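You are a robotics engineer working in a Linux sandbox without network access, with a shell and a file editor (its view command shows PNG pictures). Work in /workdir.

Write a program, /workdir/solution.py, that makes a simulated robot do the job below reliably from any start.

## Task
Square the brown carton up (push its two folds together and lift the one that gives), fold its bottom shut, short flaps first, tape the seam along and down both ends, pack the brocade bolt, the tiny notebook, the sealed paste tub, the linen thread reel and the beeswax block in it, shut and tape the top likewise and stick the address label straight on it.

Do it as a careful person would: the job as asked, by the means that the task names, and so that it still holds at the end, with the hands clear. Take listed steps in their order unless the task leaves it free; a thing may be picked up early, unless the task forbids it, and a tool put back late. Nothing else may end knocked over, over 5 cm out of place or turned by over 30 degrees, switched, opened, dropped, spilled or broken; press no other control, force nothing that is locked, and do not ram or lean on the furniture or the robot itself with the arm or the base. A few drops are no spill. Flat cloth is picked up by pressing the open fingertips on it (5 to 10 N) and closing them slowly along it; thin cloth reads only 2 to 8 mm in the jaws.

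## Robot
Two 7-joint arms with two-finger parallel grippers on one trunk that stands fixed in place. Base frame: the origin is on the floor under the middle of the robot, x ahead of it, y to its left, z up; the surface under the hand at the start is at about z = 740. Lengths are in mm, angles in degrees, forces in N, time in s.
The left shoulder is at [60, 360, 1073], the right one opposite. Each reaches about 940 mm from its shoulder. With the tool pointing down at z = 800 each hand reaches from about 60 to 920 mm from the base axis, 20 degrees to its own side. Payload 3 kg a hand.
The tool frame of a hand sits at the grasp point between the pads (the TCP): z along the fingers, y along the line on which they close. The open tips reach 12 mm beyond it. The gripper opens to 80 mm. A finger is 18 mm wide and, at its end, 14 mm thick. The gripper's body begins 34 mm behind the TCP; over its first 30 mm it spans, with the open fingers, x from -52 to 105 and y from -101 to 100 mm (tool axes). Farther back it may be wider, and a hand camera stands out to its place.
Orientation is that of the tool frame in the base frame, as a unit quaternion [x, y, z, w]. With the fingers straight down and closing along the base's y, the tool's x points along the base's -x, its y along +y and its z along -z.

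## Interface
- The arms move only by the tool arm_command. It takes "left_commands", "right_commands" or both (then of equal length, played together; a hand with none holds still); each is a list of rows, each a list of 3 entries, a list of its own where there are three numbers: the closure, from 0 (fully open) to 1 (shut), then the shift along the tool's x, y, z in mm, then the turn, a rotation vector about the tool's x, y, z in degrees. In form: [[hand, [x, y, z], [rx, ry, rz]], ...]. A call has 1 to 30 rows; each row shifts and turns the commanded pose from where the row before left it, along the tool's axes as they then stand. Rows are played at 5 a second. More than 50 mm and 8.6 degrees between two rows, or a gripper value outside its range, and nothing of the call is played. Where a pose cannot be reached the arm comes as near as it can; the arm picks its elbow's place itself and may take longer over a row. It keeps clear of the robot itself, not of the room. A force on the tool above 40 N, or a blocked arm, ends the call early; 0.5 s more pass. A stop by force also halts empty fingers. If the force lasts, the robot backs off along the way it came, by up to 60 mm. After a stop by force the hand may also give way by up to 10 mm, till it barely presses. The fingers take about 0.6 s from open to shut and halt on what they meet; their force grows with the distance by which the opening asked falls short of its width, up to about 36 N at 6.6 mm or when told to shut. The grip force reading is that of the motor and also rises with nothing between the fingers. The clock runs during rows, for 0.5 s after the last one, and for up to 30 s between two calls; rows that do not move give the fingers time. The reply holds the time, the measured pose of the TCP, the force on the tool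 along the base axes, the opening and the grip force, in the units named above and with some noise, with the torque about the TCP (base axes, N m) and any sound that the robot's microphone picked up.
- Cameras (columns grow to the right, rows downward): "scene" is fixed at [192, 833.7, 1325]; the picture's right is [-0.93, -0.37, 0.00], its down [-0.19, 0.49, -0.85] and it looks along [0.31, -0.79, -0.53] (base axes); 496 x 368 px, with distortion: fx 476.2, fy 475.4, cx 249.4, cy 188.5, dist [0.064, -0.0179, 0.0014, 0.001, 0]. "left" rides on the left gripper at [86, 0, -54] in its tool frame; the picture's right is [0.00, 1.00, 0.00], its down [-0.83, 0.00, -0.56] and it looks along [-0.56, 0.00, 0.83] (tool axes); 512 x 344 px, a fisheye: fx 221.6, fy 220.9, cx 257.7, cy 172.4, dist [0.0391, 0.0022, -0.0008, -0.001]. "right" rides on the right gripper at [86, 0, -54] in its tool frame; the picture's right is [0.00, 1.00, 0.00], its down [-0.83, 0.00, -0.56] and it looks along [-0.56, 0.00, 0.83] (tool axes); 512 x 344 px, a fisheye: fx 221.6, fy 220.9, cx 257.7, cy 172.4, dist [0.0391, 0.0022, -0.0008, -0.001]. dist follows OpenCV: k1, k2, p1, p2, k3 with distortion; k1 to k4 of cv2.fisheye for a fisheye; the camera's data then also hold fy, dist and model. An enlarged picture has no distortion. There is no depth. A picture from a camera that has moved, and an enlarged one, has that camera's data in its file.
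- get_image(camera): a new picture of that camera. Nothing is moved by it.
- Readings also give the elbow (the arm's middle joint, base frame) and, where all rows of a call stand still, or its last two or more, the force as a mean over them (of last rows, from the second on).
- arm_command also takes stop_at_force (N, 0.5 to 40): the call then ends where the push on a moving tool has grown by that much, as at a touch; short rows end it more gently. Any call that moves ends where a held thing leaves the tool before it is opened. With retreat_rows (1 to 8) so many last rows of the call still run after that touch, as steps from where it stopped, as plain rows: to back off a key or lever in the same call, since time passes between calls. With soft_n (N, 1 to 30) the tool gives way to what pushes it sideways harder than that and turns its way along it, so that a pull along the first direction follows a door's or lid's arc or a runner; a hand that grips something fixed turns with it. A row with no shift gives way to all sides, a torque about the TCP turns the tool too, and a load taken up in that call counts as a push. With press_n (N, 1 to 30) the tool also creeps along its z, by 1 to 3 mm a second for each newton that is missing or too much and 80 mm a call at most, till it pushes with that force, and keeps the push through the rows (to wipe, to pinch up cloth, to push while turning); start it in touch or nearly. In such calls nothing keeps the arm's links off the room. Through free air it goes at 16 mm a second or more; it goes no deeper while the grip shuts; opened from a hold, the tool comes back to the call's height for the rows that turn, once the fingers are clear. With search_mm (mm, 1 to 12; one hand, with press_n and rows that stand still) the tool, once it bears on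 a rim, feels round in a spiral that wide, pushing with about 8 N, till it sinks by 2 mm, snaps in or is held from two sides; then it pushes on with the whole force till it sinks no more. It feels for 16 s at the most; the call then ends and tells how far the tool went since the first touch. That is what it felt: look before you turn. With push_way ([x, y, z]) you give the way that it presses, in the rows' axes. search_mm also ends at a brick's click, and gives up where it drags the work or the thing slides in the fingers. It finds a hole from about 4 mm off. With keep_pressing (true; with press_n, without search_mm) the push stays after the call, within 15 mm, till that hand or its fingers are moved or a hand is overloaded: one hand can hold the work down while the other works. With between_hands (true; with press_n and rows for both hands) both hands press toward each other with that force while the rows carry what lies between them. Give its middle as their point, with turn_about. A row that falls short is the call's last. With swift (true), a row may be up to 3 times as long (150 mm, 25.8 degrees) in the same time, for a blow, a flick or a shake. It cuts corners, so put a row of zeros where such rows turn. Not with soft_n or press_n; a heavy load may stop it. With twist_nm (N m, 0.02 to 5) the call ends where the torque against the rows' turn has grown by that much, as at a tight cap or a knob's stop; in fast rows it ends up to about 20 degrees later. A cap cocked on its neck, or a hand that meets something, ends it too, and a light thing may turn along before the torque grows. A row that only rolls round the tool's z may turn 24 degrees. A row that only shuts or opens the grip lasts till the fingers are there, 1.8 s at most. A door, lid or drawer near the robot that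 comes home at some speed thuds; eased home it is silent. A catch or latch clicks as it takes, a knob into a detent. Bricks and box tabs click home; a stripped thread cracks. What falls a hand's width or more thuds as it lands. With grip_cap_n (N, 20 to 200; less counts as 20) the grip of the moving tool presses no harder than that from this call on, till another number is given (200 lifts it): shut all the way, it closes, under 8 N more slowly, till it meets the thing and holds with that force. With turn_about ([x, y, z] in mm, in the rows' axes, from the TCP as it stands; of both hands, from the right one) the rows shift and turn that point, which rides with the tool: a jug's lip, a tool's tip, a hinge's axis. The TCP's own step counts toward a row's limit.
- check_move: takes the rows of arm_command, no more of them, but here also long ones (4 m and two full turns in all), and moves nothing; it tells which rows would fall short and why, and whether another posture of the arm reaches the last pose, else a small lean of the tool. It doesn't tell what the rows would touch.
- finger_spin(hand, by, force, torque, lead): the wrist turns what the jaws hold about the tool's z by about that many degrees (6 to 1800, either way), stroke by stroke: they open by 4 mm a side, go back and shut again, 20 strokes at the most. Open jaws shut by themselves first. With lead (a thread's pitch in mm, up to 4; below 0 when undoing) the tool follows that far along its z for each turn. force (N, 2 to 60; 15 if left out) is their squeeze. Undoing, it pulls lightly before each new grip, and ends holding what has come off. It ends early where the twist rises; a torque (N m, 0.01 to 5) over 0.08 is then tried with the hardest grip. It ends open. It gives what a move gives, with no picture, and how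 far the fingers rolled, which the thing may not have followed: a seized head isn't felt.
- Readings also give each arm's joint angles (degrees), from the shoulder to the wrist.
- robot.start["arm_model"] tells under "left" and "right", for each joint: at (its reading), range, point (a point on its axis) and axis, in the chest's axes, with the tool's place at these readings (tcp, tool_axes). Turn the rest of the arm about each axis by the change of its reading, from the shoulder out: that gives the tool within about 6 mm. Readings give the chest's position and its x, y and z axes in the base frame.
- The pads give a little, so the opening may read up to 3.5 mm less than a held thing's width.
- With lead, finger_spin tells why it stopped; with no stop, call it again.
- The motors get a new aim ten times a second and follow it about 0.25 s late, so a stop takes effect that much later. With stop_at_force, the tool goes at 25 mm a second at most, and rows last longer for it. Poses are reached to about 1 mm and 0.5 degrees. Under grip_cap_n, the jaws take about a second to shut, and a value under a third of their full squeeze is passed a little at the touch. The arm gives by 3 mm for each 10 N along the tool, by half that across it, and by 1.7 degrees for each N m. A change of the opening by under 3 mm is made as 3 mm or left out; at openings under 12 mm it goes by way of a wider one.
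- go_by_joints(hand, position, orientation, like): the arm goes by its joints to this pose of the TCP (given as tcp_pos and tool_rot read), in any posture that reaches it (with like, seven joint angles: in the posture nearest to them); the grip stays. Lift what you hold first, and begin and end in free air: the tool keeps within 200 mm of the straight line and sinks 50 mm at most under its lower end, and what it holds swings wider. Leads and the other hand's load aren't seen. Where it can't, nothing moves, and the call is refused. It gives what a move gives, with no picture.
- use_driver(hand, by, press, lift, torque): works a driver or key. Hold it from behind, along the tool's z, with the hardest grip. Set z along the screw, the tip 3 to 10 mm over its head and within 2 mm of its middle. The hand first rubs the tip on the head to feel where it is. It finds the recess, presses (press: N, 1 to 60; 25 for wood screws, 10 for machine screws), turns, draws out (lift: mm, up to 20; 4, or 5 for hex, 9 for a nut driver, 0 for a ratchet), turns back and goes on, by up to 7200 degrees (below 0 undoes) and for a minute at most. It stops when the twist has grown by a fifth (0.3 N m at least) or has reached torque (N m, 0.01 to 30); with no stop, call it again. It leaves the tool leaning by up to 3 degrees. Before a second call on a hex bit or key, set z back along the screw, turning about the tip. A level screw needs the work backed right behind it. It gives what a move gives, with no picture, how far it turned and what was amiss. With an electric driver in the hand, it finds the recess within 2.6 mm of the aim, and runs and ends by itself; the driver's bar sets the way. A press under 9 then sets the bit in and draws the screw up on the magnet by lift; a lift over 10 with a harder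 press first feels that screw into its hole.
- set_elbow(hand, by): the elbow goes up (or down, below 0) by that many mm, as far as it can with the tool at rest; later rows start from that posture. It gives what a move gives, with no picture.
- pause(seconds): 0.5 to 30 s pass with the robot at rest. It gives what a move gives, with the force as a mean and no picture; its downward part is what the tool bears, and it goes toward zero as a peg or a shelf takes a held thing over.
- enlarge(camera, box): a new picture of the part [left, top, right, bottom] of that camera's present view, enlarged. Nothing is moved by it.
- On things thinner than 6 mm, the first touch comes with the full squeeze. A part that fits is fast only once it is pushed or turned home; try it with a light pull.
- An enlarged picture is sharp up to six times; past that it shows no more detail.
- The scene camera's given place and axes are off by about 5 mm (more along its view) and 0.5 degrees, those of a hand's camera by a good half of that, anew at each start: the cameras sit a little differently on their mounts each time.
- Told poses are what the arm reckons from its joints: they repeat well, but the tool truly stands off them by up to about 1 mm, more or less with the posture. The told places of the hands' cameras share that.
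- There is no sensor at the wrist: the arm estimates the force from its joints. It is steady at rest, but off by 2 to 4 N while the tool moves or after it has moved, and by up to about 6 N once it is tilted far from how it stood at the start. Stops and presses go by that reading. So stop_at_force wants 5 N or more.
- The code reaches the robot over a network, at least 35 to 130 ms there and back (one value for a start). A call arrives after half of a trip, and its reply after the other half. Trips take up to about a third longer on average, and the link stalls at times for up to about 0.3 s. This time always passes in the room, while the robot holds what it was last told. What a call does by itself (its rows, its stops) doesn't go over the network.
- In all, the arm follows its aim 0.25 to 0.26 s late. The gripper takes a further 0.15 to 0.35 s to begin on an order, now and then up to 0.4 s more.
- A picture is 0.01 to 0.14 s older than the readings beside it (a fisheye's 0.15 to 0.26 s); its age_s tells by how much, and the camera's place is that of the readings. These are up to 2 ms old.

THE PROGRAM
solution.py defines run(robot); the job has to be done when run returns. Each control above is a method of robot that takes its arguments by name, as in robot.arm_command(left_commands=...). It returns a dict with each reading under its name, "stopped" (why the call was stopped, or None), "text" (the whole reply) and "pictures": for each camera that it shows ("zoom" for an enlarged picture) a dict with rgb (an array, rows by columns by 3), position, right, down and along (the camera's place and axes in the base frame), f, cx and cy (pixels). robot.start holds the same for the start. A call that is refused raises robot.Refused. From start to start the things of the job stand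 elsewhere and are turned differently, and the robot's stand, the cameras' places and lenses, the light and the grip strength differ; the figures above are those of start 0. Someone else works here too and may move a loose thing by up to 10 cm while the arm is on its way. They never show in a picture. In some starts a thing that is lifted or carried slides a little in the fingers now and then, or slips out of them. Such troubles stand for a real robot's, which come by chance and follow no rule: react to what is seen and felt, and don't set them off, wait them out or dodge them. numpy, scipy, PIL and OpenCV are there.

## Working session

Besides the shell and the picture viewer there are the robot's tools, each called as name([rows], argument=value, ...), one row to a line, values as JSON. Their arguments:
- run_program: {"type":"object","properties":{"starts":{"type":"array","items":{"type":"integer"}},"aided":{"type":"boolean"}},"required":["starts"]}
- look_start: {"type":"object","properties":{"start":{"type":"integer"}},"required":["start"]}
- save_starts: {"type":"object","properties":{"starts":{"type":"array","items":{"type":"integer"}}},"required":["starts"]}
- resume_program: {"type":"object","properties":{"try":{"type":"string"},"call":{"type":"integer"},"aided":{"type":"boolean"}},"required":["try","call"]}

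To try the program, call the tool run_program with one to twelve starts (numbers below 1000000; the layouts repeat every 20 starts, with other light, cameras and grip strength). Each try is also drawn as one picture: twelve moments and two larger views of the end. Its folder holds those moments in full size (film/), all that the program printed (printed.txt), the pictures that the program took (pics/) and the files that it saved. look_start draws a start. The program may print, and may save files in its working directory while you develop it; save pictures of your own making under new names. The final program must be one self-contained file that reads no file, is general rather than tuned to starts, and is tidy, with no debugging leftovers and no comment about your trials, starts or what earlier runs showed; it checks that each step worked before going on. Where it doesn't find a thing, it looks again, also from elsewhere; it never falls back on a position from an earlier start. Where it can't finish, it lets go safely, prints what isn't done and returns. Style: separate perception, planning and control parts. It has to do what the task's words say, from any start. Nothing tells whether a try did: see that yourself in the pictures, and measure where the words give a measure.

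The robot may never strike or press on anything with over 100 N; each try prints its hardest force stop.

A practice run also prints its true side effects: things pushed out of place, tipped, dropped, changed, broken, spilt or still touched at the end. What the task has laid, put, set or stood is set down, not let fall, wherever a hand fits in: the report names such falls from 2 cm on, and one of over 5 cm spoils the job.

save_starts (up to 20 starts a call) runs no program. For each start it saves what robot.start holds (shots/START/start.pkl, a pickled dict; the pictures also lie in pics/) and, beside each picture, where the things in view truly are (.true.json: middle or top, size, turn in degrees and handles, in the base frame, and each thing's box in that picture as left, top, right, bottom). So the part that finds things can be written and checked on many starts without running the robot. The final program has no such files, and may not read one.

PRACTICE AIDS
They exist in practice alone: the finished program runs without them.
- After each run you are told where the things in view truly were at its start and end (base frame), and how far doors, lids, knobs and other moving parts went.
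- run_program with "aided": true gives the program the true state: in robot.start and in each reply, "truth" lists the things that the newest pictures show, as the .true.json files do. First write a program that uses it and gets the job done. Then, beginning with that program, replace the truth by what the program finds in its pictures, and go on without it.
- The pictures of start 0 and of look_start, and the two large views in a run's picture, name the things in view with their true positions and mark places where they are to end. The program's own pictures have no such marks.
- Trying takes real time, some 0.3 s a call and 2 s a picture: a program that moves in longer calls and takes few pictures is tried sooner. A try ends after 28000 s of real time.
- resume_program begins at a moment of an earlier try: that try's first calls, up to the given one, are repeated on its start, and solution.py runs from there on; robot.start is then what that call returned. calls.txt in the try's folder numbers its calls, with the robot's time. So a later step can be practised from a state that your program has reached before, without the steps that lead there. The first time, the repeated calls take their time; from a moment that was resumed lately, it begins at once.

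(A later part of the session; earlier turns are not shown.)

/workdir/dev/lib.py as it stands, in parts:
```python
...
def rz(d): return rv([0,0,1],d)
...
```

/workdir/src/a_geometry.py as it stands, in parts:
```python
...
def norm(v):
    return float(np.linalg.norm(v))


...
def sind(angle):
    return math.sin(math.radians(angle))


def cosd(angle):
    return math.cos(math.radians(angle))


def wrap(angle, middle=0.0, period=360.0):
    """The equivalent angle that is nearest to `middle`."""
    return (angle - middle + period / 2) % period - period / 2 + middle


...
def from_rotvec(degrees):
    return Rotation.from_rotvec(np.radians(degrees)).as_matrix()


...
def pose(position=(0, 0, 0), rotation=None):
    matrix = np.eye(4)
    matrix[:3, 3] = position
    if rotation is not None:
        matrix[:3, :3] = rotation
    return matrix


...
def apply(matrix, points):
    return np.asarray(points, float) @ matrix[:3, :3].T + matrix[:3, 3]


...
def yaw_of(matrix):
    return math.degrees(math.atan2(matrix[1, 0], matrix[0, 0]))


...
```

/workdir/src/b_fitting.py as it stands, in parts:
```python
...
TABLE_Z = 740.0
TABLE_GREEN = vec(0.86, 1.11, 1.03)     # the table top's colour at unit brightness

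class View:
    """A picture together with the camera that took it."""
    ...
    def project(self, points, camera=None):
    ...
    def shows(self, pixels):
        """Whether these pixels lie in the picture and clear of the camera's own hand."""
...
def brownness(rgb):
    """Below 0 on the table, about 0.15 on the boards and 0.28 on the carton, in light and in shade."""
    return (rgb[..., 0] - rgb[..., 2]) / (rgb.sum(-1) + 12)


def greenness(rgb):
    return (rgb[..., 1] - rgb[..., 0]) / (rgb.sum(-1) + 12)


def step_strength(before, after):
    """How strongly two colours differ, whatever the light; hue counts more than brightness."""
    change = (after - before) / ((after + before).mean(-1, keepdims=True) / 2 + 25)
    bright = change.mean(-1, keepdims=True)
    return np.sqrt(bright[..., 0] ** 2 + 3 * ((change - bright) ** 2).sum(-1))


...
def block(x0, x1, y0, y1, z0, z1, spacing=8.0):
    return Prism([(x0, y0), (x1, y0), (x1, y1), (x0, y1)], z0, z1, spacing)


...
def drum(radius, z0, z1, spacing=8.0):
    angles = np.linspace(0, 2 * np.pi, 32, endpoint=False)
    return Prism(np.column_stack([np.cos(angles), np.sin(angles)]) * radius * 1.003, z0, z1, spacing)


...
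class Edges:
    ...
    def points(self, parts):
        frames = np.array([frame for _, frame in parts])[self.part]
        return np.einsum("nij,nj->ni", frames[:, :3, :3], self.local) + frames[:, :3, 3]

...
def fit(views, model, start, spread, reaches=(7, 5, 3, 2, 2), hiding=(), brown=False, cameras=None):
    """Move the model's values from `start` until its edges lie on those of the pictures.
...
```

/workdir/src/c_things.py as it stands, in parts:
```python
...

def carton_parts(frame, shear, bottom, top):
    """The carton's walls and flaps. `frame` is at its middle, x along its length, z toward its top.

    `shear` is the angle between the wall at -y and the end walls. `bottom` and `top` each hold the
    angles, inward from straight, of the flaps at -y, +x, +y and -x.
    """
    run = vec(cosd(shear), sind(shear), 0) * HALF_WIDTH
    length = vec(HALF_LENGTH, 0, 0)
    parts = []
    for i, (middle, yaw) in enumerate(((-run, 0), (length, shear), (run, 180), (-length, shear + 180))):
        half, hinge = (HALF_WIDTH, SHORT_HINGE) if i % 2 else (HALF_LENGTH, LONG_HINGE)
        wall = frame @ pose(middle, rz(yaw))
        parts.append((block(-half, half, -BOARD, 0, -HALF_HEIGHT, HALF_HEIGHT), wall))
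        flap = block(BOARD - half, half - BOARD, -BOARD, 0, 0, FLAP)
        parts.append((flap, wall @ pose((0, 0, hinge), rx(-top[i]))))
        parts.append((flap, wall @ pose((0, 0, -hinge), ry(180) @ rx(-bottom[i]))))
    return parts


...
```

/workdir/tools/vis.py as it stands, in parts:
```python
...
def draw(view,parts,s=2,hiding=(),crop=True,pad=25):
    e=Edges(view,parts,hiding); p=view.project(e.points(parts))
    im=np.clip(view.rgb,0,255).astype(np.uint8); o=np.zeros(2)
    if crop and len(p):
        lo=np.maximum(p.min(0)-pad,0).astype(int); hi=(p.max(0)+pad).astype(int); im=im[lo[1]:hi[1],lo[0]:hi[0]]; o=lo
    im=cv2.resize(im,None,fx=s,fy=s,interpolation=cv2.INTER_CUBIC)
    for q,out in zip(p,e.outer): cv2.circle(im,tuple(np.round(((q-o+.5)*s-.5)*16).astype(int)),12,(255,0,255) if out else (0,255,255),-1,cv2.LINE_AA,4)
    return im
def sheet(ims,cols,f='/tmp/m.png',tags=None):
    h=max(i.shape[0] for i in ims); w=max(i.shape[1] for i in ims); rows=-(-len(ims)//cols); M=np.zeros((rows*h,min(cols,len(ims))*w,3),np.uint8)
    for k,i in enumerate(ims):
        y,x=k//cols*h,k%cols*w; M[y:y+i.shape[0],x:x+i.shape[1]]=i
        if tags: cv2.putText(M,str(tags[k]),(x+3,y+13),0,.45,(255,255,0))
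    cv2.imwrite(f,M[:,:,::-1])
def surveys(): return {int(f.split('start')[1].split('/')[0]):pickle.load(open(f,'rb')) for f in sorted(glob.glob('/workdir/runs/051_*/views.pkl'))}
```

View /tmp/m.png

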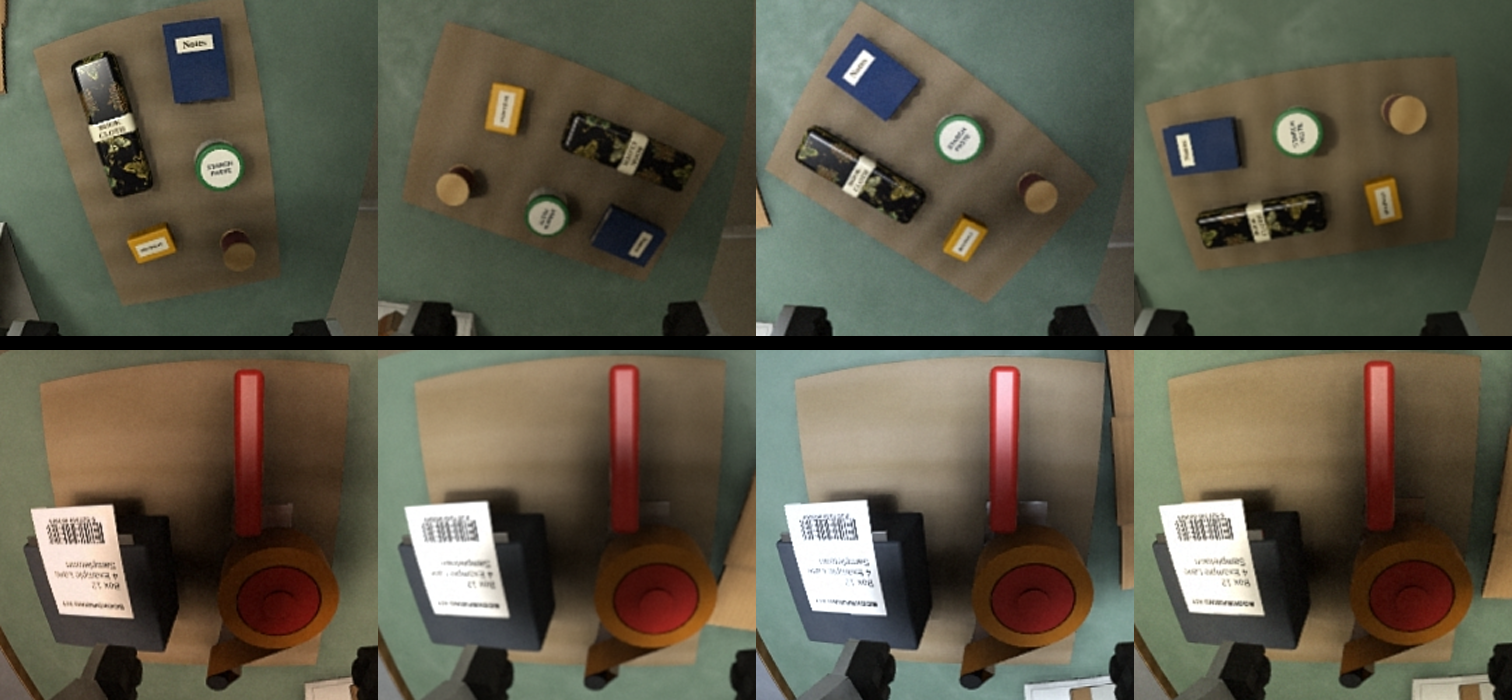

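```bash
cd /workdir; python3 - <<'E'
s=open('src/b_fitting.py').read()
s=s.replace('vec(0.86, 1.11, 1.03)','vec(0.98, 1.11, 0.91)')
s=s.replace('''Below 0 on the table, about 0.15 on the boards and 0.28 on the carton, in light and in shade.''','''About 0.02 on the table, 0.13 on the boards and 0.2 on the carton, in light and in shade.''')
s+='''class TopView:
    """A level plane seen straight from above, each cell from the view that shows it best."""

    def __init__(self, views, height, middle=(650, 0), reach=(480, 720), cell=3.0):
        self.cell, self.corner = cell, vec(*middle[:2]) - reach
        x, y = np.meshgrid(*(self.corner[i] + np.arange(0, 2 * reach[i], cell) for i in (0, 1)), indexing="ij")
        self.points = np.stack([x, y, np.full_like(x, height)], -1)
        self.rgb, best = np.zeros(self.points.shape, np.float32), np.zeros(x.shape)
        for view in views:
            pixels = view.project(self.points)
            away = view.pose[:3, 3] - self.points
            detail = view.shows(pixels) * away[..., 2] * view.focal[0] ** 2 / np.linalg.norm(away, axis=-1) ** 3
            better = detail > best
            self.rgb[better], best[better] = view.colours(pixels)[better], detail[better]
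        self.seen = best > 0

    def value_at(self, layer, points):
        index = np.rint((np.asarray(points)[..., :2] - self.corner) / self.cell).astype(int)
        return layer[np.clip(index[..., 0], 0, layer.shape[0] - 1), np.clip(index[..., 1], 0, layer.shape[1] - 1)]

    def scan(self, feature, outline, radius, yaws, band=9.0, count=3):
        """The (x, y, yaw, contrast) at which `feature` is highest inside the outline against around it.

        `outline(x, y)` is the signed distance from the shape, which lies within `radius` of its origin.
        """
        cells = math.ceil((radius + band) / self.cell)
        x, y = np.mgrid[-cells:cells + 1, -cells:cells + 1] * self.cell
        seen = np.float32(self.seen)
        known = np.float32(feature) * seen

        def mean(region):
            kernel = np.float32(region) / region.sum()
            share = cv2.filter2D(seen, -1, kernel, borderType=cv2.BORDER_CONSTANT)
            total = cv2.filter2D(known, -1, kernel, borderType=cv2.BORDER_CONSTANT)
            return np.where(share > 0.6, total / np.maximum(share, 0.6), np.nan)

        contrast = []
        for yaw in yaws:
            distance = outline(x * cosd(yaw) + y * sind(yaw), y * cosd(yaw) - x * sind(yaw))
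            contrast.append(mean((distance < 0) & (distance > -2 * band)) - mean((distance > 0) & (distance < band)))
        contrast = np.nan_to_num(np.array(contrast), nan=-9.0)
        best, found = contrast.max(0), []
        for _ in range(count):
            i, j = np.unravel_index(best.argmax(), best.shape)
            found.append((*self.points[i, j, :2], yaws[contrast[:, i, j].argmax()], float(best[i, j])))
            best[np.linalg.norm(self.points - self.points[i, j], axis=-1) < min(radius, 40)] = -9.0
        return found


def oblong(half_x, half_y, x0=0.0, y0=0.0):
    return lambda x, y: np.maximum(np.abs(x - x0) - half_x, np.abs(y - y0) - half_y)


def disc(radius, x0=0.0, y0=0.0):
    return lambda x, y: np.hypot(x - x0, y - y0) - radius


def colour_gains(view):
    """Factors for red, green and blue that give the table its usual colour and a brightness of 100."""
    top = TopView([view], TABLE_Z, cell=6.0)
    colours = top.rgb[top.seen]
    green = greenness(colours)
    table = np.median(colours[green > np.percentile(green, 92) - 0.025], 0)
    return 100 * TABLE_GREEN / table


'''
open('src/b_fitting.py','w').write(s)
s=open('src/c_things.py').read()
s+='''def find_flat_carton(views):
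    """Fit of lying_carton to the flat carton, wherever it lies."""
    top = TopView(views, TABLE_Z + 8, cell=4.0)
    feature = np.clip(brownness(top.rgb) - greenness(top.rgb), 0, 0.3)
    fits = [fit(views, lying_carton, (x, y, yaw, 2), (20, 20, 10, 0), (8, 5, 3, 2), brown=True)
            for x, y, yaw, _ in top.scan(feature, oblong(185, 125, 75), 290, np.arange(-150, -29, 3), 16, 2)]
    return max(fits, key=lambda f: f.support)


def trim_cameras(views, hands, carton):
    """Where each hand's camera truly sits on its mount, from several views of the flat carton."""
    names = sorted(set(hands))

    def trims(values):
        return {name: pose(values[4 + 6 * i:7 + 6 * i], from_rotvec(values[7 + 6 * i:10 + 6 * i]))
                for i, name in enumerate(names)}

    def cameras(values):
        trim = trims(values)
        return [view.told @ trim[hand] for view, hand in zip(views, hands)]

    found = fit(views, lying_carton, [*carton] + [0] * 6 * len(names),
                [20, 20, 10, 0] + [3, 3, 3, 0.4, 0.4, 0.4] * len(names), (8, 5, 3, 2, 2, 1.5),
                brown=True, cameras=cameras)
    return trims(found.values), replace(found, values=found.values[:4])


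BOARD_Z = TABLE_Z + 6                   # top of the boards that the goods and the gun lie on
GUN_Z = 775.0                           # middle of the gun as it lies
LABEL_Z = 821.0                         # the label on its feeder
LABEL_HALF = (50.0, 38.0)
GUN_SHAPES = ((block(-153, -23, -29, -7, -15, 15), pose()),
              (drum(53.5, -24, 24), pose((35, 9, 0))),
              (drum(12, -26, 26), pose((141, -50.5, 0))))


def level(x, y, z, yaw):
    return pose((x, y, z), rz(yaw))


def gun_parts(frame):
    return [(shape, frame @ place) for shape, place in GUN_SHAPES]


def find_gun(views, middle=(650, -330), reach=(400, 380)):
    """The frame of the tape gun as it lies (x from its handle to its roller), or None."""
    top = TopView(views, GUN_Z + 20, middle, reach)
    core, handle = disc(37, 35, 9), oblong(65, 11, -88, -18)
    red = np.clip(-greenness(top.rgb) - 0.15, 0, 0.15)
    x, y, yaw, contrast = top.scan(red, lambda a, b: np.minimum(core(a, b), handle(a, b)), 160,
                                   np.arange(-180, 180, 4), count=1)[0]
    found = fit(views, lambda v: gun_parts(level(*v)), (x, y, GUN_Z, yaw), (10, 10, 0, 6), (6, 4, 3, 2, 2))
    print('   gun',round(contrast,2),round(found.support,2))
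    return level(*found.values) if contrast > 0.04 and found.support > 0.4 else None


def label_parts(frame):
    return [(block(-LABEL_HALF[0], LABEL_HALF[0], -LABEL_HALF[1], LABEL_HALF[1], -0.2, 0.2, 5.0), frame)]


def whiteness(rgb):
    return np.log(rgb.min(-1) + 10)


def find_label(views, near, reach=170):
    """The frame of the label (x along its length) in the plane of the frame `near`, or None."""
    height, yaw = near[2, 3], yaw_of(near)
    top = TopView(views, height, near[:2, 3], (reach, reach), 2.0)
    x, y, yaw, contrast = top.scan(whiteness(top.rgb), oblong(*LABEL_HALF), 64, yaw + np.arange(-45, 46, 3), 6, 1)[0]
    found = fit(views, lambda v: label_parts(level(*v)), (x, y, height, yaw), (8, 8, 0, 5), (5, 3, 2, 2))
    print('   label',round(contrast,2),round(found.support,2))
    return level(*found.values) if contrast > 0.3 and found.support > 0.6 else None


@dataclass(frozen=True)
class Good:
    name: str
    size: tuple         # along its x (the longer side), y and z, as it lies
    round: bool
    look: object        # colour -> a value that is higher on this good's top than around it

    def parts(self, frame):
        x, y, z = (s / 2 for s in self.size)
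        return [(drum(x, -z, z, 4.0) if self.round else block(-x, x, -y, y, -z, z, 4.0), frame)]


BOLT = Good("brocade bolt", (150, 46, 24), False, lambda c: np.minimum(0.3, -0.3 * np.log(c[..., 2] / 100 + 0.1)))
NOTEBOOK = Good("tiny notebook", (78, 54, 18), False, lambda c: np.clip(-brownness(c) - 0.03, 0, 0.2))
TUB = Good("sealed paste tub", (48, 48, 38), True, lambda c: 0.25 * np.log(c[..., 1] + 10) + np.clip(greenness(c), 0, 0.3))
REEL = Good("linen thread reel", (36, 36, 38), True, lambda c: np.minimum(brownness(c), 0.2) + 0.1 * np.log(c[..., 0] + 10))
WAX = Good("beeswax block", (50, 34, 20), False, lambda c: np.clip(brownness(c) - 0.2, 0, 0.2) * (greenness(c) > -0.2))


def find_good(views, good, middle, reach, others=()):
    """The frame at the middle of a good that lies within `reach` of `middle`, or None."""
    length, width, height = good.size
    top = TopView(views, BOARD_Z + height, middle, reach, 2.0)
    outline = disc(length / 2) if good.round else oblong(length / 2, width / 2)
    yaws = [0] if good.round else np.arange(-90, 90, 6)
    best, merit = None, 0.0
    for x, y, yaw, contrast in top.scan(good.look(top.rgb), outline, math.hypot(length, width) / 2, yaws, 7, 5):
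        if contrast < 0.02 or any(norm(other[:2, 3] - (x, y)) < 28 for other in others):
            continue
        found = fit(views, lambda v: good.parts(level(*v)), (x, y, BOARD_Z + height / 2, yaw),
                    (6, 6, 0, 0 if good.round else 8), (4, 3, 2, 2))
        good.__dict__.setdefault('log',[]).append((round(contrast,2),round(found.support,2)))
        if found.support > 0.45 and contrast * found.support ** 2 > merit:
            best, merit = level(*found.values), contrast * found.support ** 2
    return best


'''
open('src/c_things.py','w').write(s)
E
cat >> tools/vis.py <<'E'
def calibrated(d):
    """views of a survey dump, balanced and trimmed"""
    g={v['hand']:colour_gains(View(v['pic'])) for v in d['log'][:2]}
    L=[v for v in d['log'] if v['tag']!='side']; vs=[View(v['pic'],None,g[v['hand']]) for v in L]
    f=find_flat_carton(vs[:2]); tr,f2=trim_cameras(vs,[v['hand'] for v in L],f.values)
    return [View(v['pic'],tr[v['hand']],g[v['hand']]) for v in d['log']],f,f2,tr,g
def err(F,t,dyaw=0,per=180):
    return None if F is None else np.append(F[:2,3]-t['centre'][:2],wrap(yaw_of(F)-t['yaw']-dyaw,0,per))
E
cat > /tmp/t3.py <<'E'
exec(open('/workdir/tools/vis.py').read())
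ims=[]
for n,d in surveys().items():
    t=time.time(); tr=d['truth']; vs,f,f2,trim,g=calibrated(d); c=tr['brown carton']
    G=find_gun([vs[5]]); Lb=find_label([vs[5]],G@pose((-10,-153.7,46)))
    print(n,f.values[:3]-[*c['centre'][:2],c['yaw']],'%.2f'%f.support,'gun',err(G,tr['red tape gun']) if 'red tape gun' in tr else None,'label',err(Lb,tr['address label'],90))
    oth=[]; o=''
    for gd in (NOTEBOOK,WAX,TUB,BOLT,REEL):
        gd.__dict__['log']=[]
        F=find_good([vs[9]],gd,(620,350),(300,260),oth); e=err(F,tr[gd.name],0 if gd is WAX else 90)
        o+=' %s %s %s'%(gd.name.split()[-1],e if e is None else e[:2 if gd.round else 3],gd.log[:2])
        if F is not None: oth.append(F); 
        if n==106: ims.append(draw(vs[9],gd.parts(F),5,pad=8))
    print('  ',o,'%.1fs'%(time.time()-t))
    if n==106: ims.append(draw(vs[5],gun_parts(G),2,pad=8))
sheet(ims,3)
E
python3 /tmp/t3.py | sed 's/np.float64//g'
```

```text
   gun 0.07 0.78
   label 0.82 0.95
100 [ 3.9 -4.3 -0.4] 0.40 gun [ 1.3  1.4 -0. ] label [-0.8  1.3  0.4]
    notebook [-1.6  0.6  0.6] [(0.1, 0.96), (0.04, 0.54)] block [ 0.7 -0.4  0.5] [(0.07, 1.0)] tub [-3.   1.8] [(0.19, 0.55), (0.09, 0.26)] bolt None [(0.07, 0.12), (0.06, 0.21)] reel None [(0.11, 0.21), (0.11, 0.21)] 5.9s
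   gun 0.07 0.81
   label 0.76 0.61
101 [ -49.3 -407.1  -21.6] 0.53 gun [ 1.7 -0.9 -0.1] label [-1.4 -2.5  0.2]
    notebook [ 2.9 -3.  -0.8] [(0.11, 0.91), (0.05, 0.44)] block [ 1.3 -2.3 -0.5] [(0.05, 0.56), (0.03, 0.38)] tub [-2.1 -2.8] [(0.19, 0.53), (0.11, 0.38)] bolt [-0.  -0.7 -0.5] [(0.12, 0.31), (0.11, 0.69)] reel None [(0.11, 0.27), (0.09, 0.34)] 5.8s
   gun 0.07 0.52
   label 0.33 0.26
102 [ 4.4 -3.2  0.3] 0.73 gun [-178.9  -21.2    0.2] label None
    notebook [0.9 1.  0.3] [(0.14, 1.0), (0.04, 0.35)] block None [(0.08, 0.09), (0.04, 0.14)] tub [-0.8  0.7] [(0.2, 0.8), (0.11, 0.38)] bolt [ 220.2 -187.4  -46.1] [(0.24, 0.68), (0.2, 0.79)] reel None [(0.13, 0.14), (0.12, 0.05)] 5.9s
   gun 0.07 0.77
   label 0.89 0.78
104 [-3.9  1.2  0.1] 0.51 gun [-0.3  0.4 -0.5] label [-2.4  1.9  0.3]
    notebook [-3.2  0.5  0.3] [(0.1, 0.94), (0.04, 0.36)] block [-0.1 -0.1  0.3] [(0.07, 1.0), (0.03, 0.44)] tub [-5.4  2.2] [(0.21, 0.55), (0.11, 0.2)] bolt None [(0.07, 0.23), (0.06, 0.36)] reel [159.3 163.3] [(0.12, 0.31), (0.1, 0.45)] 5.8s
   gun 0.08 0.69
   label 0.89 1.0
105 [ -16.3 -439.1  -17.6] 0.65 gun [ 2.  -0.1  0.5] label [-0.8  1.3  0.2]
    notebook [-2.2 -0.6 -0.4] [(0.1, 1.0), (0.04, 0.39)] block [-0.8 -0.8  0.2] [(0.09, 1.0), (0.04, 0.39)] tub [-2.1 -0.3] [(0.21, 0.6), (0.12, 0.32)] bolt [ 121.1 -390.8   72.6] [(0.13, 0.33), (0.11, 0.5)] reel None [(0.12, 0.28), (0.1, 0.27)] 6.1s
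   gun 0.07 0.76
   label 0.93 0.83
106 [2.2 0.3 1.7] 0.50 gun [ 0.6  0.5 -0.1] label [-2.1  0.9  0.3]Traceback (most recent call last):
  File "/tmp/t3.py", line 13, in <module>
    if n==106: ims.append(draw(vs[9],gd.parts(F),5,pad=8))
                          ~~~~^^^^^^^^^^^^^^^^^^^^^^^^^^^
  File "<string>", line 5, in draw
  File "<string>", line 262, in __init__
  File "<string>", line 93, in inverse
TypeError: 'NoneType' object is not subscriptable
```

View /tmp/m.png

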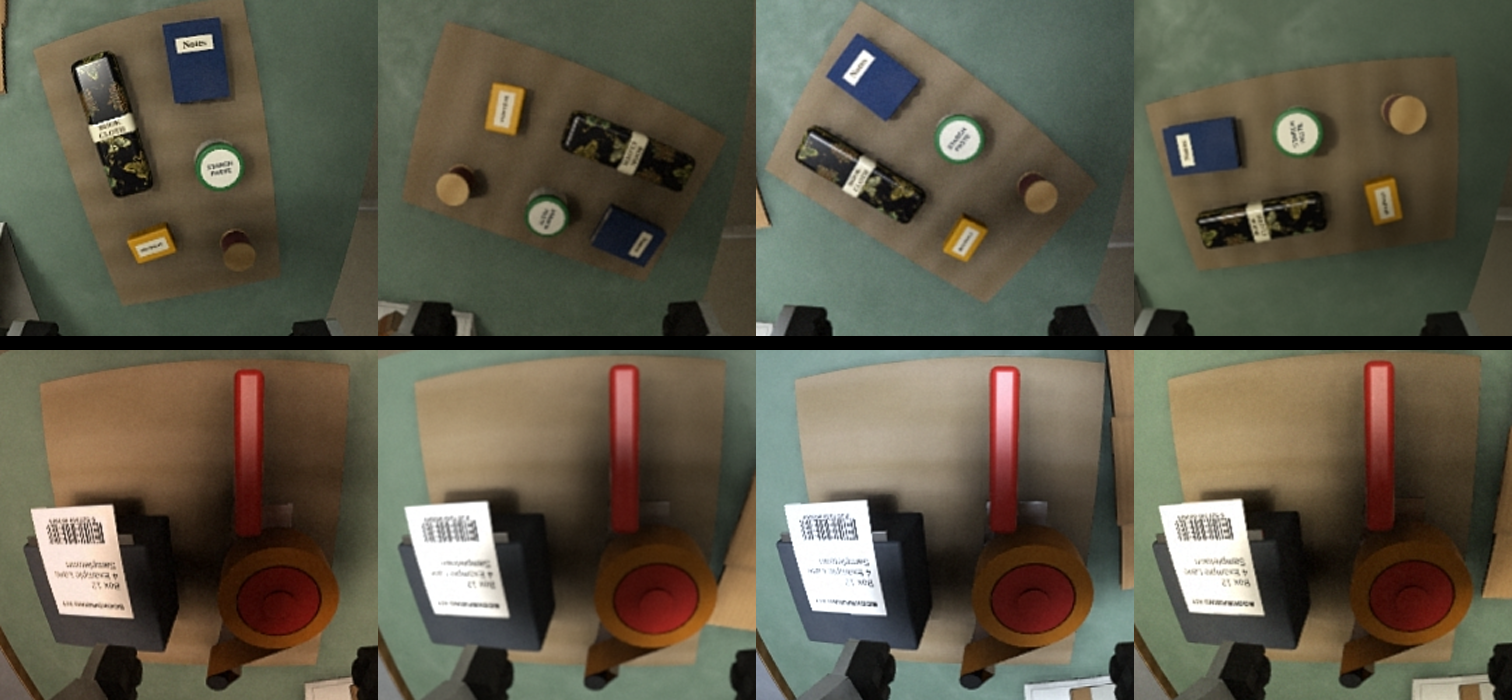

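```bash
cd /workdir; cat >> tools/vis.py <<'E'
def calibrated_true(d):
    g={v['hand']:colour_gains(View(v['pic'])) for v in d['log'][:2]}; c=d['truth']['brown carton']
    L=[v for v in d['log'] if v['tag']!='side']; vs=[View(v['pic'],None,g[v['hand']]) for v in L]
    tr,f2=trim_cameras(vs,[v['hand'] for v in L],[*c['centre'][:2],c['yaw'],2])
    return [View(v['pic'],tr[v['hand']],g[v['hand']]) for v in d['log']]
def tf(t,dyaw=0): return level(*t['centre'],t['yaw']+dyaw)
E
cat > /tmp/t4.py <<'E'
exec(open('/workdir/tools/vis.py').read())
np.set_printoptions(precision=2,suppress=True,linewidth=220)
ims=[]; S={}
def patch(v,t,hx,hy,z,off=(0,0)):
    F=pose((*t['centre'][:2],z),rz(t['yaw'])); X,Y=np.meshgrid(np.linspace(-hx,hx,15)+off[0],np.linspace(-hy,hy,15)+off[1]); p=v.project(apply(F,np.stack([X,Y,0*X],-1)))
    return v.colours(p)[v.shows(p)]
for n,d in surveys().items():
    tr=d['truth']; vs=calibrated_true(d)
    for nm,k,m,a,b,z,o in (('carton',0,'brown carton',170,110,748,(75,0)),('carton',1,'brown carton',170,110,748,(75,0)),('tboard',1,'taping board',30,50,746,(0,-110)),('gboard',9,'goods board',5,160,746,(0,0)),('note',9,'tiny notebook',22,12,764,(0,-18)),('wax',9,'beeswax block',22,1,766,(0,14)),('reel',9,'linen thread reel',10,10,784,(0,0)),('tub',9,'sealed paste tub',12,12,784,(0,0)),('bolt',9,'brocade bolt',16,25,770,(0,42))):
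        if m in tr:
            c=patch(vs[k],tr[m],a,b,z,o)
            if len(c): S.setdefault(nm,[]).append(np.median(np.column_stack([greenness(c),brownness(c),c.mean(1)/100]),0))
    if n in(109,100):
        for gd in (NOTEBOOK,WAX,TUB,BOLT,REEL): ims.append(draw(vs[9],gd.parts(tf(tr[gd.name],0 if gd is WAX else 90)),3.5 if gd is BOLT else 6,pad=7) if 0 else draw(vs[9],gd.parts(tf(tr[gd.name],0 if gd is WAX else 90)),3 if gd is BOLT else 6,pad=7))
for k,a in S.items(): a=np.array(a); print(k,a.min(0),np.median(a,0),a.max(0))
sheet(ims,5)
E
python3 /tmp/t4.py
```

```text
carton [-0.11  0.2   0.9 ] [-0.1   0.22  1.17] [-0.09  0.24  2.04]
tboard [-0.06  0.14  0.99] [-0.06  0.14  1.35] [-0.05  0.15  1.79]
gboard [-0.07  0.15  0.69] [-0.06  0.16  0.85] [-0.06  0.16  1.24]
note [ 0.05 -0.21  0.26] [ 0.06 -0.19  0.52] [ 0.06 -0.18  0.75]
wax [-0.17  0.33  0.85] [-0.13  0.38  1.32] [-0.1   0.46  1.98]
reel [-0.12  0.17  0.64] [-0.09  0.22  1.34] [-0.07  0.27  1.91]
tub [-0.02  0.05  1.55] [-0.01  0.06  2.03] [-0.01  0.07  2.61]
bolt [-0.06  0.04  0.12] [-0.04  0.17  0.25] [-0.01  0.21  1.75]
```

View /tmp/m.png

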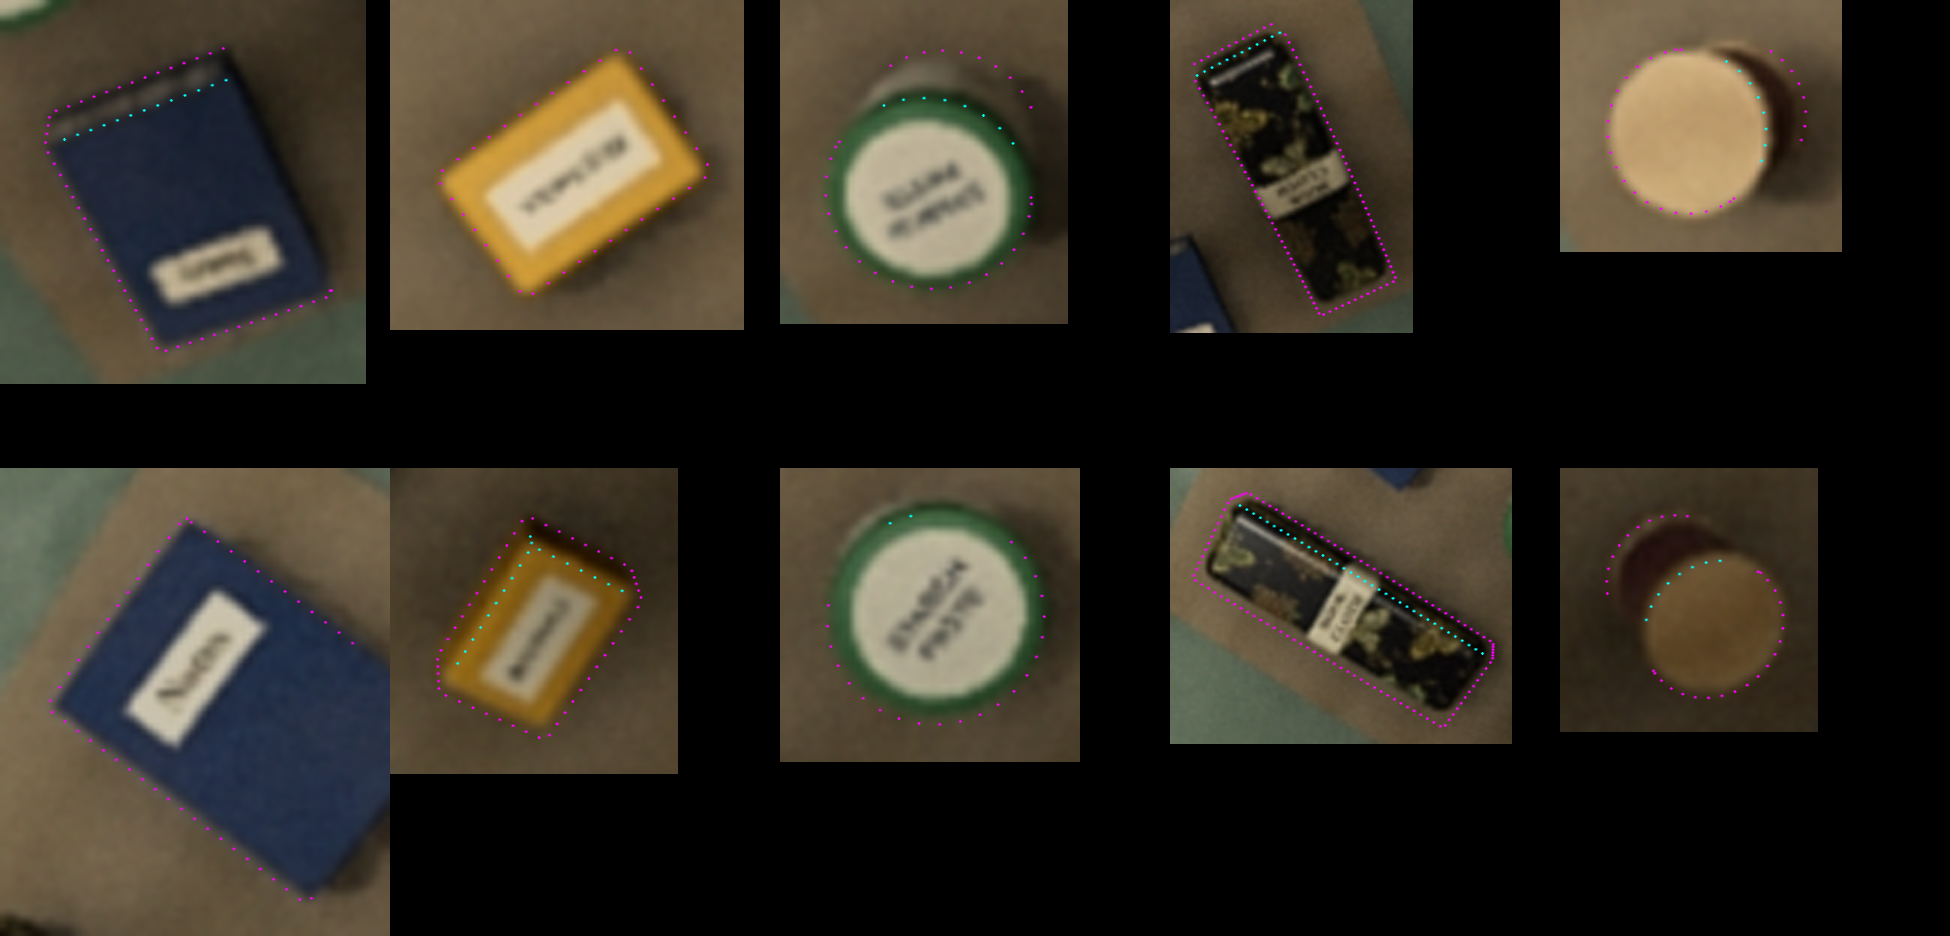

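```bash
cd /workdir; python3 - <<'E'
s=open('src/b_fitting.py').read()
s=s.replace("About 0.02 on the table, 0.13 on the boards and 0.2 on the carton","About 0.02 on the table, 0.15 on the boards and 0.22 on the carton")
s=s.replace('''def step_strength(''','''def likeness(rgb, green, brown, green_spread, brown_spread):
    """From 0 to 1: how near the colours are to this greenness and brownness."""
    return np.exp(-((greenness(rgb) - green) / green_spread) ** 2 - ((brownness(rgb) - brown) / brown_spread) ** 2)


def step_strength(''')
open('src/b_fitting.py','w').write(s)
s=open('src/c_things.py').read()
s=s.replace('''    feature = np.clip(brownness(top.rgb) - greenness(top.rgb), 0, 0.3)
    fits = [fit(views, lying_carton, (x, y, yaw, 2), (20, 20, 10, 0), (8, 5, 3, 2), brown=True)
            for x, y, yaw, _ in top.scan(feature, oblong(185, 125, 75), 290, np.arange(-150, -29, 3), 16, 2)]
    return max(fits, key=lambda f: f.support)
''','''    x, y, yaw, contrast = top.scan(card_like(top.rgb), oblong(185, 125, 75), 290, np.arange(-150, -29, 3), 16, 1)[0]
    print('   flat',round(contrast,2))
    if contrast < 0.3:
        return None
    return fit(views, lying_carton, (x, y, yaw, 2), (20, 20, 10, 0), (8, 5, 3, 2), brown=True)
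''').replace('"""Fit of lying_carton to the flat carton, wherever it lies."""','"""Fit of lying_carton to the flat carton, wherever it lies, or None."""')
s=s.replace('''def carton_parts(''','''def card_like(rgb):
    return likeness(rgb, -0.1, 0.225, 0.045, 0.055)


def carton_parts(''')
i=s.index('@dataclass(frozen=True)\nclass Good'); j=s.index('def find_good')
s=s[:i]+'''@dataclass(frozen=True)
class Good:
    name: str
    size: tuple         # along its x (the longer side), y and z, as it lies
    shape: Prism        # the part of it that has a clear outline from above
    look: object        # colours -> values that are about 1 on this good's top and 0 around it

    @property
    def round(self):
        return self.size[0] == self.size[1]

    def parts(self, frame):
        return [(self.shape, frame)]


def bolt_like(rgb):
    return np.clip(-np.log(rgb[..., 2] / 100 + 0.05) - 0.4, 0, 1) * (brownness(rgb) > -0.03)


def notebook_like(rgb):
    return np.clip(-brownness(rgb) / 0.12 - 0.2, 0, 1)


def tub_like(rgb):
    return np.clip(np.log(rgb[..., 1] / 100 + 0.1), -0.3, 0.8) * (brownness(rgb) < 0.11) + np.clip(
        (greenness(rgb) - 0.08) * 10, 0, 1)


def reel_like(rgb):
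    return likeness(rgb, -0.1, 0.23, 0.07, 0.07) + 0.3 * np.log(rgb[..., 0] / 100 + 0.1)


def wax_like(rgb):
    return np.clip((brownness(rgb) - 0.25) * 10, 0, 1) * (greenness(rgb) > -0.22)


BOLT = Good("brocade bolt", (150, 46, 24), block(-73, 73, -21.5, 21.5, -7, 7, 4.0), bolt_like)
NOTEBOOK = Good("tiny notebook", (78, 54, 18), block(-38.5, 38.5, -26.5, 26.5, -9, 9, 4.0), notebook_like)
TUB = Good("sealed paste tub", (48, 48, 38), drum(23.3, 17, 18.5, 4.0), tub_like)
REEL = Good("linen thread reel", (36, 36, 38), drum(18, 17.5, 19, 3.0), reel_like)
WAX = Good("beeswax block", (50, 34, 20), block(-24.5, 24.5, -16.5, 16.5, -9.5, 9.5, 4.0), wax_like)


'''+s[j:]
s=s.replace("if contrast < 0.02 or any","if contrast < 0.12 or any")
s=s.replace("np.clip(-greenness(top.rgb) - 0.15, 0, 0.15)","np.clip((-greenness(top.rgb) - 0.22) * 10, 0, 1)").replace("contrast > 0.04 and found.support > 0.4","contrast > 0.25 and found.support > 0.4")
open('src/c_things.py','w').write(s)
s=open('/tmp/t3.py').read()
s=s.replace("if n==106","if 0").replace("sheet(ims,3)","").replace("gd.log[:2]","sorted(gd.log,key=lambda a:-a[0]*a[1]**2)[:2]")
open('/tmp/t3.py','w').write(s)
E
python3 /tmp/t3.py | sed 's/np.float64//g' | tr '\n' ' ' | sed 's/   flat/\nflat/g; s/  */ /g'
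```

```text
flat 0.78 gun 0.6 0.78 label 0.82 0.95 100 [ 2.5 1.4 -0.5] 0.40 gun [ 1.3 1.4 -0. ] label [-0.8 1.3 0.4] notebook [-1.5 0.1 0.6] [(0.74, 0.98), (0.26, 0.37)] block [ 0.7 -0.5 0.5] [(0.42, 1.0)] tub [-2.1 0.6] [(0.51, 0.8)] bolt [-0.6 -0.7 0.7] [(0.35, 0.81), (0.26, 0.5)] reel None [(0.58, 0.44), (0.35, 0.42)] 5.6s 
flat 0.37 gun 0.62 0.76 label 0.89 0.68 101 [-0.3 -7.7 0.8] 0.47 gun [ 0.6 1. -0.7] label [-2. 2.1 0.2] notebook [-1.6 -1.2 -0.4] [(0.74, 0.92), (0.3, 0.43)] block [-0.5 0.1 -0.5] [(0.31, 0.56), (0.14, 0.38)] tub [-5. -0.] [(0.61, 0.88), (0.29, 0.47)] bolt [-1. -0.5 -0.3] [(0.36, 0.83), (0.18, 0.66)] reel [-1.4 1. ] [(0.63, 1.0), (0.45, 0.42)] 5.6s 
flat 0.84 gun 0.59 0.77 label 1.13 1.0 102 [ 4.4 -3.2 0.3] 0.73 gun [ 1. -0.4 0.1] label [-0.6 0.8 -0.3] notebook [0.8 1. 0.2] [(0.83, 1.0), (0.24, 0.41)] block None [(0.46, 0.31), (0.14, 0.38)] tub [-2.4 -0.1] [(0.71, 0.8), (0.27, 0.44)] bolt [ 193.4 -174.2 -45.9] [(0.4, 0.81), (0.36, 0.62)] reel None [(0.44, 0.45), (0.33, 0.43)] 5.7s 
flat 0.79 gun 0.57 0.77 label 0.89 0.78 104 [-3.9 1.2 0.1] 0.51 gun [-0.3 0.4 -0.5] label [-2.4 1.9 0.3] notebook [-3.1 0. 0.4] [(0.73, 0.98), (0.29, 0.35)] block [-0.2 -0.2 0.2] [(0.43, 1.0), (0.13, 0.25)] tub [-4. 1.2] [(0.64, 0.8), (0.14, 0.29)] bolt [-1.6 -0.9 0.4] [(0.38, 0.83), (0.28, 0.5)] reel None [(0.33, 0.41), (0.3, 0.37)] 5.7s 
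flat 0.72 gun 0.64 0.73 label 0.86 0.99 105 [-0.6 -2.6 -0.3] 0.61 gun [1.4 0.7 0.5] label [-1.5 1.7 0.3] notebook [-2.2 -0. -0.3] [(0.75, 1.0), (0.18, 0.58)] block [-0.9 -0.2 -0. ] [(0.5, 1.0), (0.16, 0.38)] tub [-3.8 0.9] [(0.68, 0.79), (0.4, 0.44)] bolt [-1.3 0.3 -0.2] [(0.43, 0.76), (0.29, 0.48)] reel [ 21.5 -66.6] [(0.46, 0.47), (0.38, 0.38)] 5.4s 
flat 0.76 gun 0.6 0.76 label 0.93 0.83 106 [2.1 0.3 1.7] 0.49 gun [ 0.6 0.5 -0.1] label [-2.1 0.9 0.3] notebook [-0.6 -2.3 -0.6] [(0.72, 0.94), (0.29, 0.44)] block [ 0.7 -0.4 -0. ] [(0.4, 1.0), (0.15, 0.36)] tub [-3.2 -0.5] [(0.5, 0.78), (0.15, 0.5)] bolt [ 0.2 -1.8 -0.1] [(0.37, 0.82), (0.25, 0.59)] reel [-0.2 -0.2] [(0.64, 1.0), (0.47, 0.41)] 5.7s 
flat 0.35 gun 0.6 0.72 label 0.82 1.0 109 [-119.1 -16.9 -1.1] 0.12 gun [ 1.9 -0.2 -0.8] label [ 0.1 1.6 -0.5] notebook [0.1 2.2 0. ] [(0.8, 1.0), (0.27, 0.38)] block None [(0.17, 0.28), (0.4, 0.04)] tub [-2.3 -0.1] [(0.44, 1.0), (0.15, 0.43)] bolt [-1.5 6.4 -2.5] [(0.35, 0.56), (0.29, 0.54)] reel [-1.7 -1.1] [(0.51, 1.0), (0.43, 0.41)] 5.6s 
flat 0.82 gun 0.61 0.78 label 0.99 0.99 112 [ 1.4 -3.6 0.1] 0.70 gun [2.1 0.9 0. ] label [-0.7 1.9 0.5] notebook [-0. 1.1 -0.2] [(0.8, 1.0), (0.28, 0.37)] block None [(0.14, 0.43), (0.42, 0.14)] tub [-0.5 -0.2] [(0.65, 0.84), (0.19, 0.5)] bolt [-0.8 1. -0.3] [(0.45, 0.79), (0.24, 0.57)] reel [ 0. -0.8] [(0.53, 1.0), (0.45, 0.39)] 5.6s 
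flat 0.76 gun 0.56 0.84 label 0.92 0.94 114 [ 4.2 -5.9 -1. ] 0.95 gun [ 0.8 -0.1 -0.3] label [-1.5 0.7 0.3] notebook [-0.3 -2.3 -1.5] [(0.73, 0.94), (0.26, 0.26)] block [ 0.7 0.3 -1.1] [(0.39, 0.84), (0.15, 0.43)] tub [-3.1 -0.7] [(0.47, 0.87), (0.15, 0.31)] bolt [ 0.2 -0.7 -0.8] [(0.37, 0.9), (0.24, 0.68)] reel [0.1 0.4] [(0.62, 1.0), (0.46, 0.36)] 5.3s 
flat 0.57 gun 0.62 0.87 label 0.93 1.0 116 [-0.8 -0.5 1.1] 0.62 gun [0.4 0.3 0.4] label [-1.5 1. 0.2] notebook [ 0.8 -0.1 -0.3] [(0.8, 1.0), (0.23, 0.46)] block None [(0.45, 0.26), (0.22, 0.26)] tub [-2.5 -1.1] [(0.66, 0.87), (0.36, 0.57)] bolt [-1.9 4.8 1.1] [(0.32, 0.81), (0.24, 0.39)] reel None [(0.47, 0.32), (0.32, 0.33)] 5.7s 
flat 0.8 gun 0.65 0.95 label 1.01 1.0 117 [-0.8 1.5 0.5] 0.72 gun [ 1. 1.5 -0.2] label [-0.3 1.3 -0. ] notebook [ 0.3 -0.5 0.1] [(0.82, 1.0), (0.28, 0.33)] block None [(0.45, 0.32), (0.15, 0.36)] tub [-2.8 -1.5] [(0.59, 0.84), (0.18, 0.7)] bolt [-0.4 11. -3. ] [(0.32, 0.58), (0.29, 0.51)] reel [-1.3 -0.2] [(0.44, 1.0), (0.45, 0.42)] 5.5s 
flat 0.76 gun 0.61 0.84 label 0.92 1.0 119 [-0.2 -1.3 -0.1] 0.63 gun [ 1. 0.8 -0.5] label [-0.8 1. -0.5] notebook [-2.2 2. -0.5] [(0.72, 0.97), (0.27, 0.43)] block [-1.8 -0.3 0.2] [(0.46, 1.0), (0.15, 0.31)] tub [-3.6 1.8] [(0.56, 0.69)] bolt [-2.9 -0.1 -0. ] [(0.41, 0.72), (0.38, 0.56)] reel [193.6 22.5] [(0.37, 0.46), (0.38, 0.35)] 5.4s 
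```

```bash
cd /workdir; python3 - <<'E'
import re
s=open('src/c_things.py').read()
s=re.sub(r"    print\('   .*\n","",s)
s=s.replace("drum(23.3, 17, 18.5, 4.0)","drum(23.3, 9, 18.5, 4.0)")
s=s.replace('''    best, merit = None, 0.0
    for x, y, yaw, contrast in top.scan(good.look(top.rgb), outline,''','''    feature = top.morph(good.look(top.rgb) * top.seen, cv2.MORPH_CLOSE, 0 if good is REEL else 13)
    feature = top.morph(feature, cv2.MORPH_TOPHAT, width / 2 + 12)
    best, merit = None, 0.0
    for x, y, yaw, contrast in top.scan(feature, outline,''')
s=s.replace("(6, 6, 0, 0 if good.round else 8), (4, 3, 2, 2))","(6, 6, 0, 0 if good.round else 8), (5, 4, 3, 2, 2))")
s=s.replace("found.support > 0.45 and contrast","found.support > 0.55 and contrast")
open('src/c_things.py','w').write(s)
s=open('src/b_fitting.py').read()
s=s.replace('''    def scan(self''','''    def morph(self, layer, operation, radius):
        size = 2 * round(radius / self.cell) + 1
        return cv2.morphologyEx(np.float32(layer), operation, cv2.getStructuringElement(cv2.MORPH_ELLIPSE, (size, size)))

    def scan(self''')
open('src/b_fitting.py','w').write(s)
E
cat > /tmp/t3.py <<'E'
exec(open('/workdir/tools/vis.py').read())
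E={}
for n,d in surveys().items():
    tr=d['truth']; vs=calibrated_true(d); oth=[]
    for gd in (NOTEBOOK,WAX,TUB,BOLT,REEL):
        gd.__dict__['log']=[]
        F=find_good([vs[9]],gd,(620,350),(300,260),oth); e=err(F,tr[gd.name],0 if gd is WAX else 90); L=sorted(gd.log,key=lambda a:-a[0]*a[1]**2)+[(0,0)]*2
        if F is None or norm(e[:2])>4: print(n,gd.name,e,L[:3])
        else: E.setdefault(gd.name,[]).append([*e,L[0][0]*100,L[0][1]*100,L[0][0]*L[0][1]**2*100,L[1][0]*L[1][1]**2*100]); oth.append(F)
for k,a in E.items(): a=np.array(a); print(k,a.min(0),a.mean(0),a.max(0))
E
python3 /tmp/t3.py
```

```text
100 linen thread reel None [(0.55, 0.41), (0.34, 0.42), (0.28, 0.32)]
101 sealed paste tub [ -5.6  -0.1 -88. ] [(0.62, 0.59), (0.34, 0.64), (0.26, 0.18)]
104 sealed paste tub [ -4.8   1.5 -32. ] [(0.65, 0.56), (0.16, 0.28), (0.15, 0.11)]
104 linen thread reel None [(0.32, 0.41), (0.35, 0.37), (0.27, 0.37)]
105 linen thread reel None [(0.3, 0.47), (0.3, 0.46), (0.3, 0.41)]
109 sealed paste tub [ -4.8  -1.1 -54. ] [(0.5, 0.87), (0.18, 0.62), (0, 0)]
114 sealed paste tub None [(0.5, 0.55), (0.18, 0.46), (0, 0)]
116 sealed paste tub [-3.8 -2.1 -5. ] [(0.68, 0.68), (0.33, 0.57), (0.39, 0.43)]
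117 brocade bolt [-0.7  4.1 -0.1] [(0.4, 0.75), (0.37, 0.57), (0.21, 0.32)]
119 sealed paste tub [-4.9  2.6 15. ] [(0.6, 0.72), (0.14, 0.52), (0, 0)]
tiny notebook [-3.1 -2.4 -1.4 83.  92.  71.9  3.2] [-0.8 -0.1 -0.2 85.8 97.9 82.3  5.9] [  0.8   2.    0.6  89.  100.   89.   12.5]
beeswax block [-2.8 -2.3 -4.1 61.  55.  20.   0.4] [-0.6 -0.2 -0.3 73.8 84.9 56.5  2.3] [  0.8   0.7   3.3  87.  100.   87.    6.5]
sealed paste tub [ -3.   -0.4 -69.   54.   56.   16.9   0. ] [-1.7  0.8 -6.8 64.2 79.8 45.1  5.1] [ -0.4   2.7  81.   74.  100.   74.    9.2]
brocade bolt [-2.8 -1.8 -2.3 38.  66.  16.6  4.1] [-1.2  0.1 -0.2 48.  78.6 30.1 11.3] [ 0.3  2.1  0.7 67.  90.  41.8 26.1]
linen thread reel [ -1.5  -0.8 -88.   29.  100.   29.    5.8] [ -0.9   0.  -23.4  46.1 100.   46.1   7.3] [  0.1   1.2  81.   60.  100.   60.    8.8]
```

```bash
cd /workdir; sed -i 's/drum(23.3, 9, 18.5, 4.0)/drum(19.5, 18.5, 19, 3.0)/' src/c_things.py; cat > /tmp/t5.py <<'E'
exec(open('/workdir/tools/vis.py').read())
ims=[]; D=surveys()
for n,good in ((100,REEL),(104,REEL),(105,REEL),(117,BOLT),(119,BOLT),(109,BOLT)):
    d=D[n]; tr=d['truth']; vs=calibrated_true(d); c=tr[good.name]['centre']
    top=TopView([vs[9]],BOARD_Z+good.size[2],c,(95,95),2.0)
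    f=top.morph(good.look(top.rgb)*top.seen,cv2.MORPH_CLOSE,0 if good is REEL else 13); f=top.morph(f,cv2.MORPH_TOPHAT,good.size[1]/2+12)
    a=np.vstack([np.clip(top.rgb,0,255).astype(np.uint8),np.repeat(np.clip(f*255,0,255).astype(np.uint8)[...,None],3,2)])
    ims.append(cv2.resize(a,None,fx=2.5,fy=2.5))
sheet(ims,6)
E
python3 /tmp/t5.py; python3 /tmp/t3.py | grep tub
```

```text
sealed paste tub [ -1.9  -0.5 -88.   50.  100.   50.    0. ] [ -0.6   0.2 -23.7  61.7 100.   61.7   6.8] [  0.8   1.1  81.   74.  100.   74.   15.3]
```

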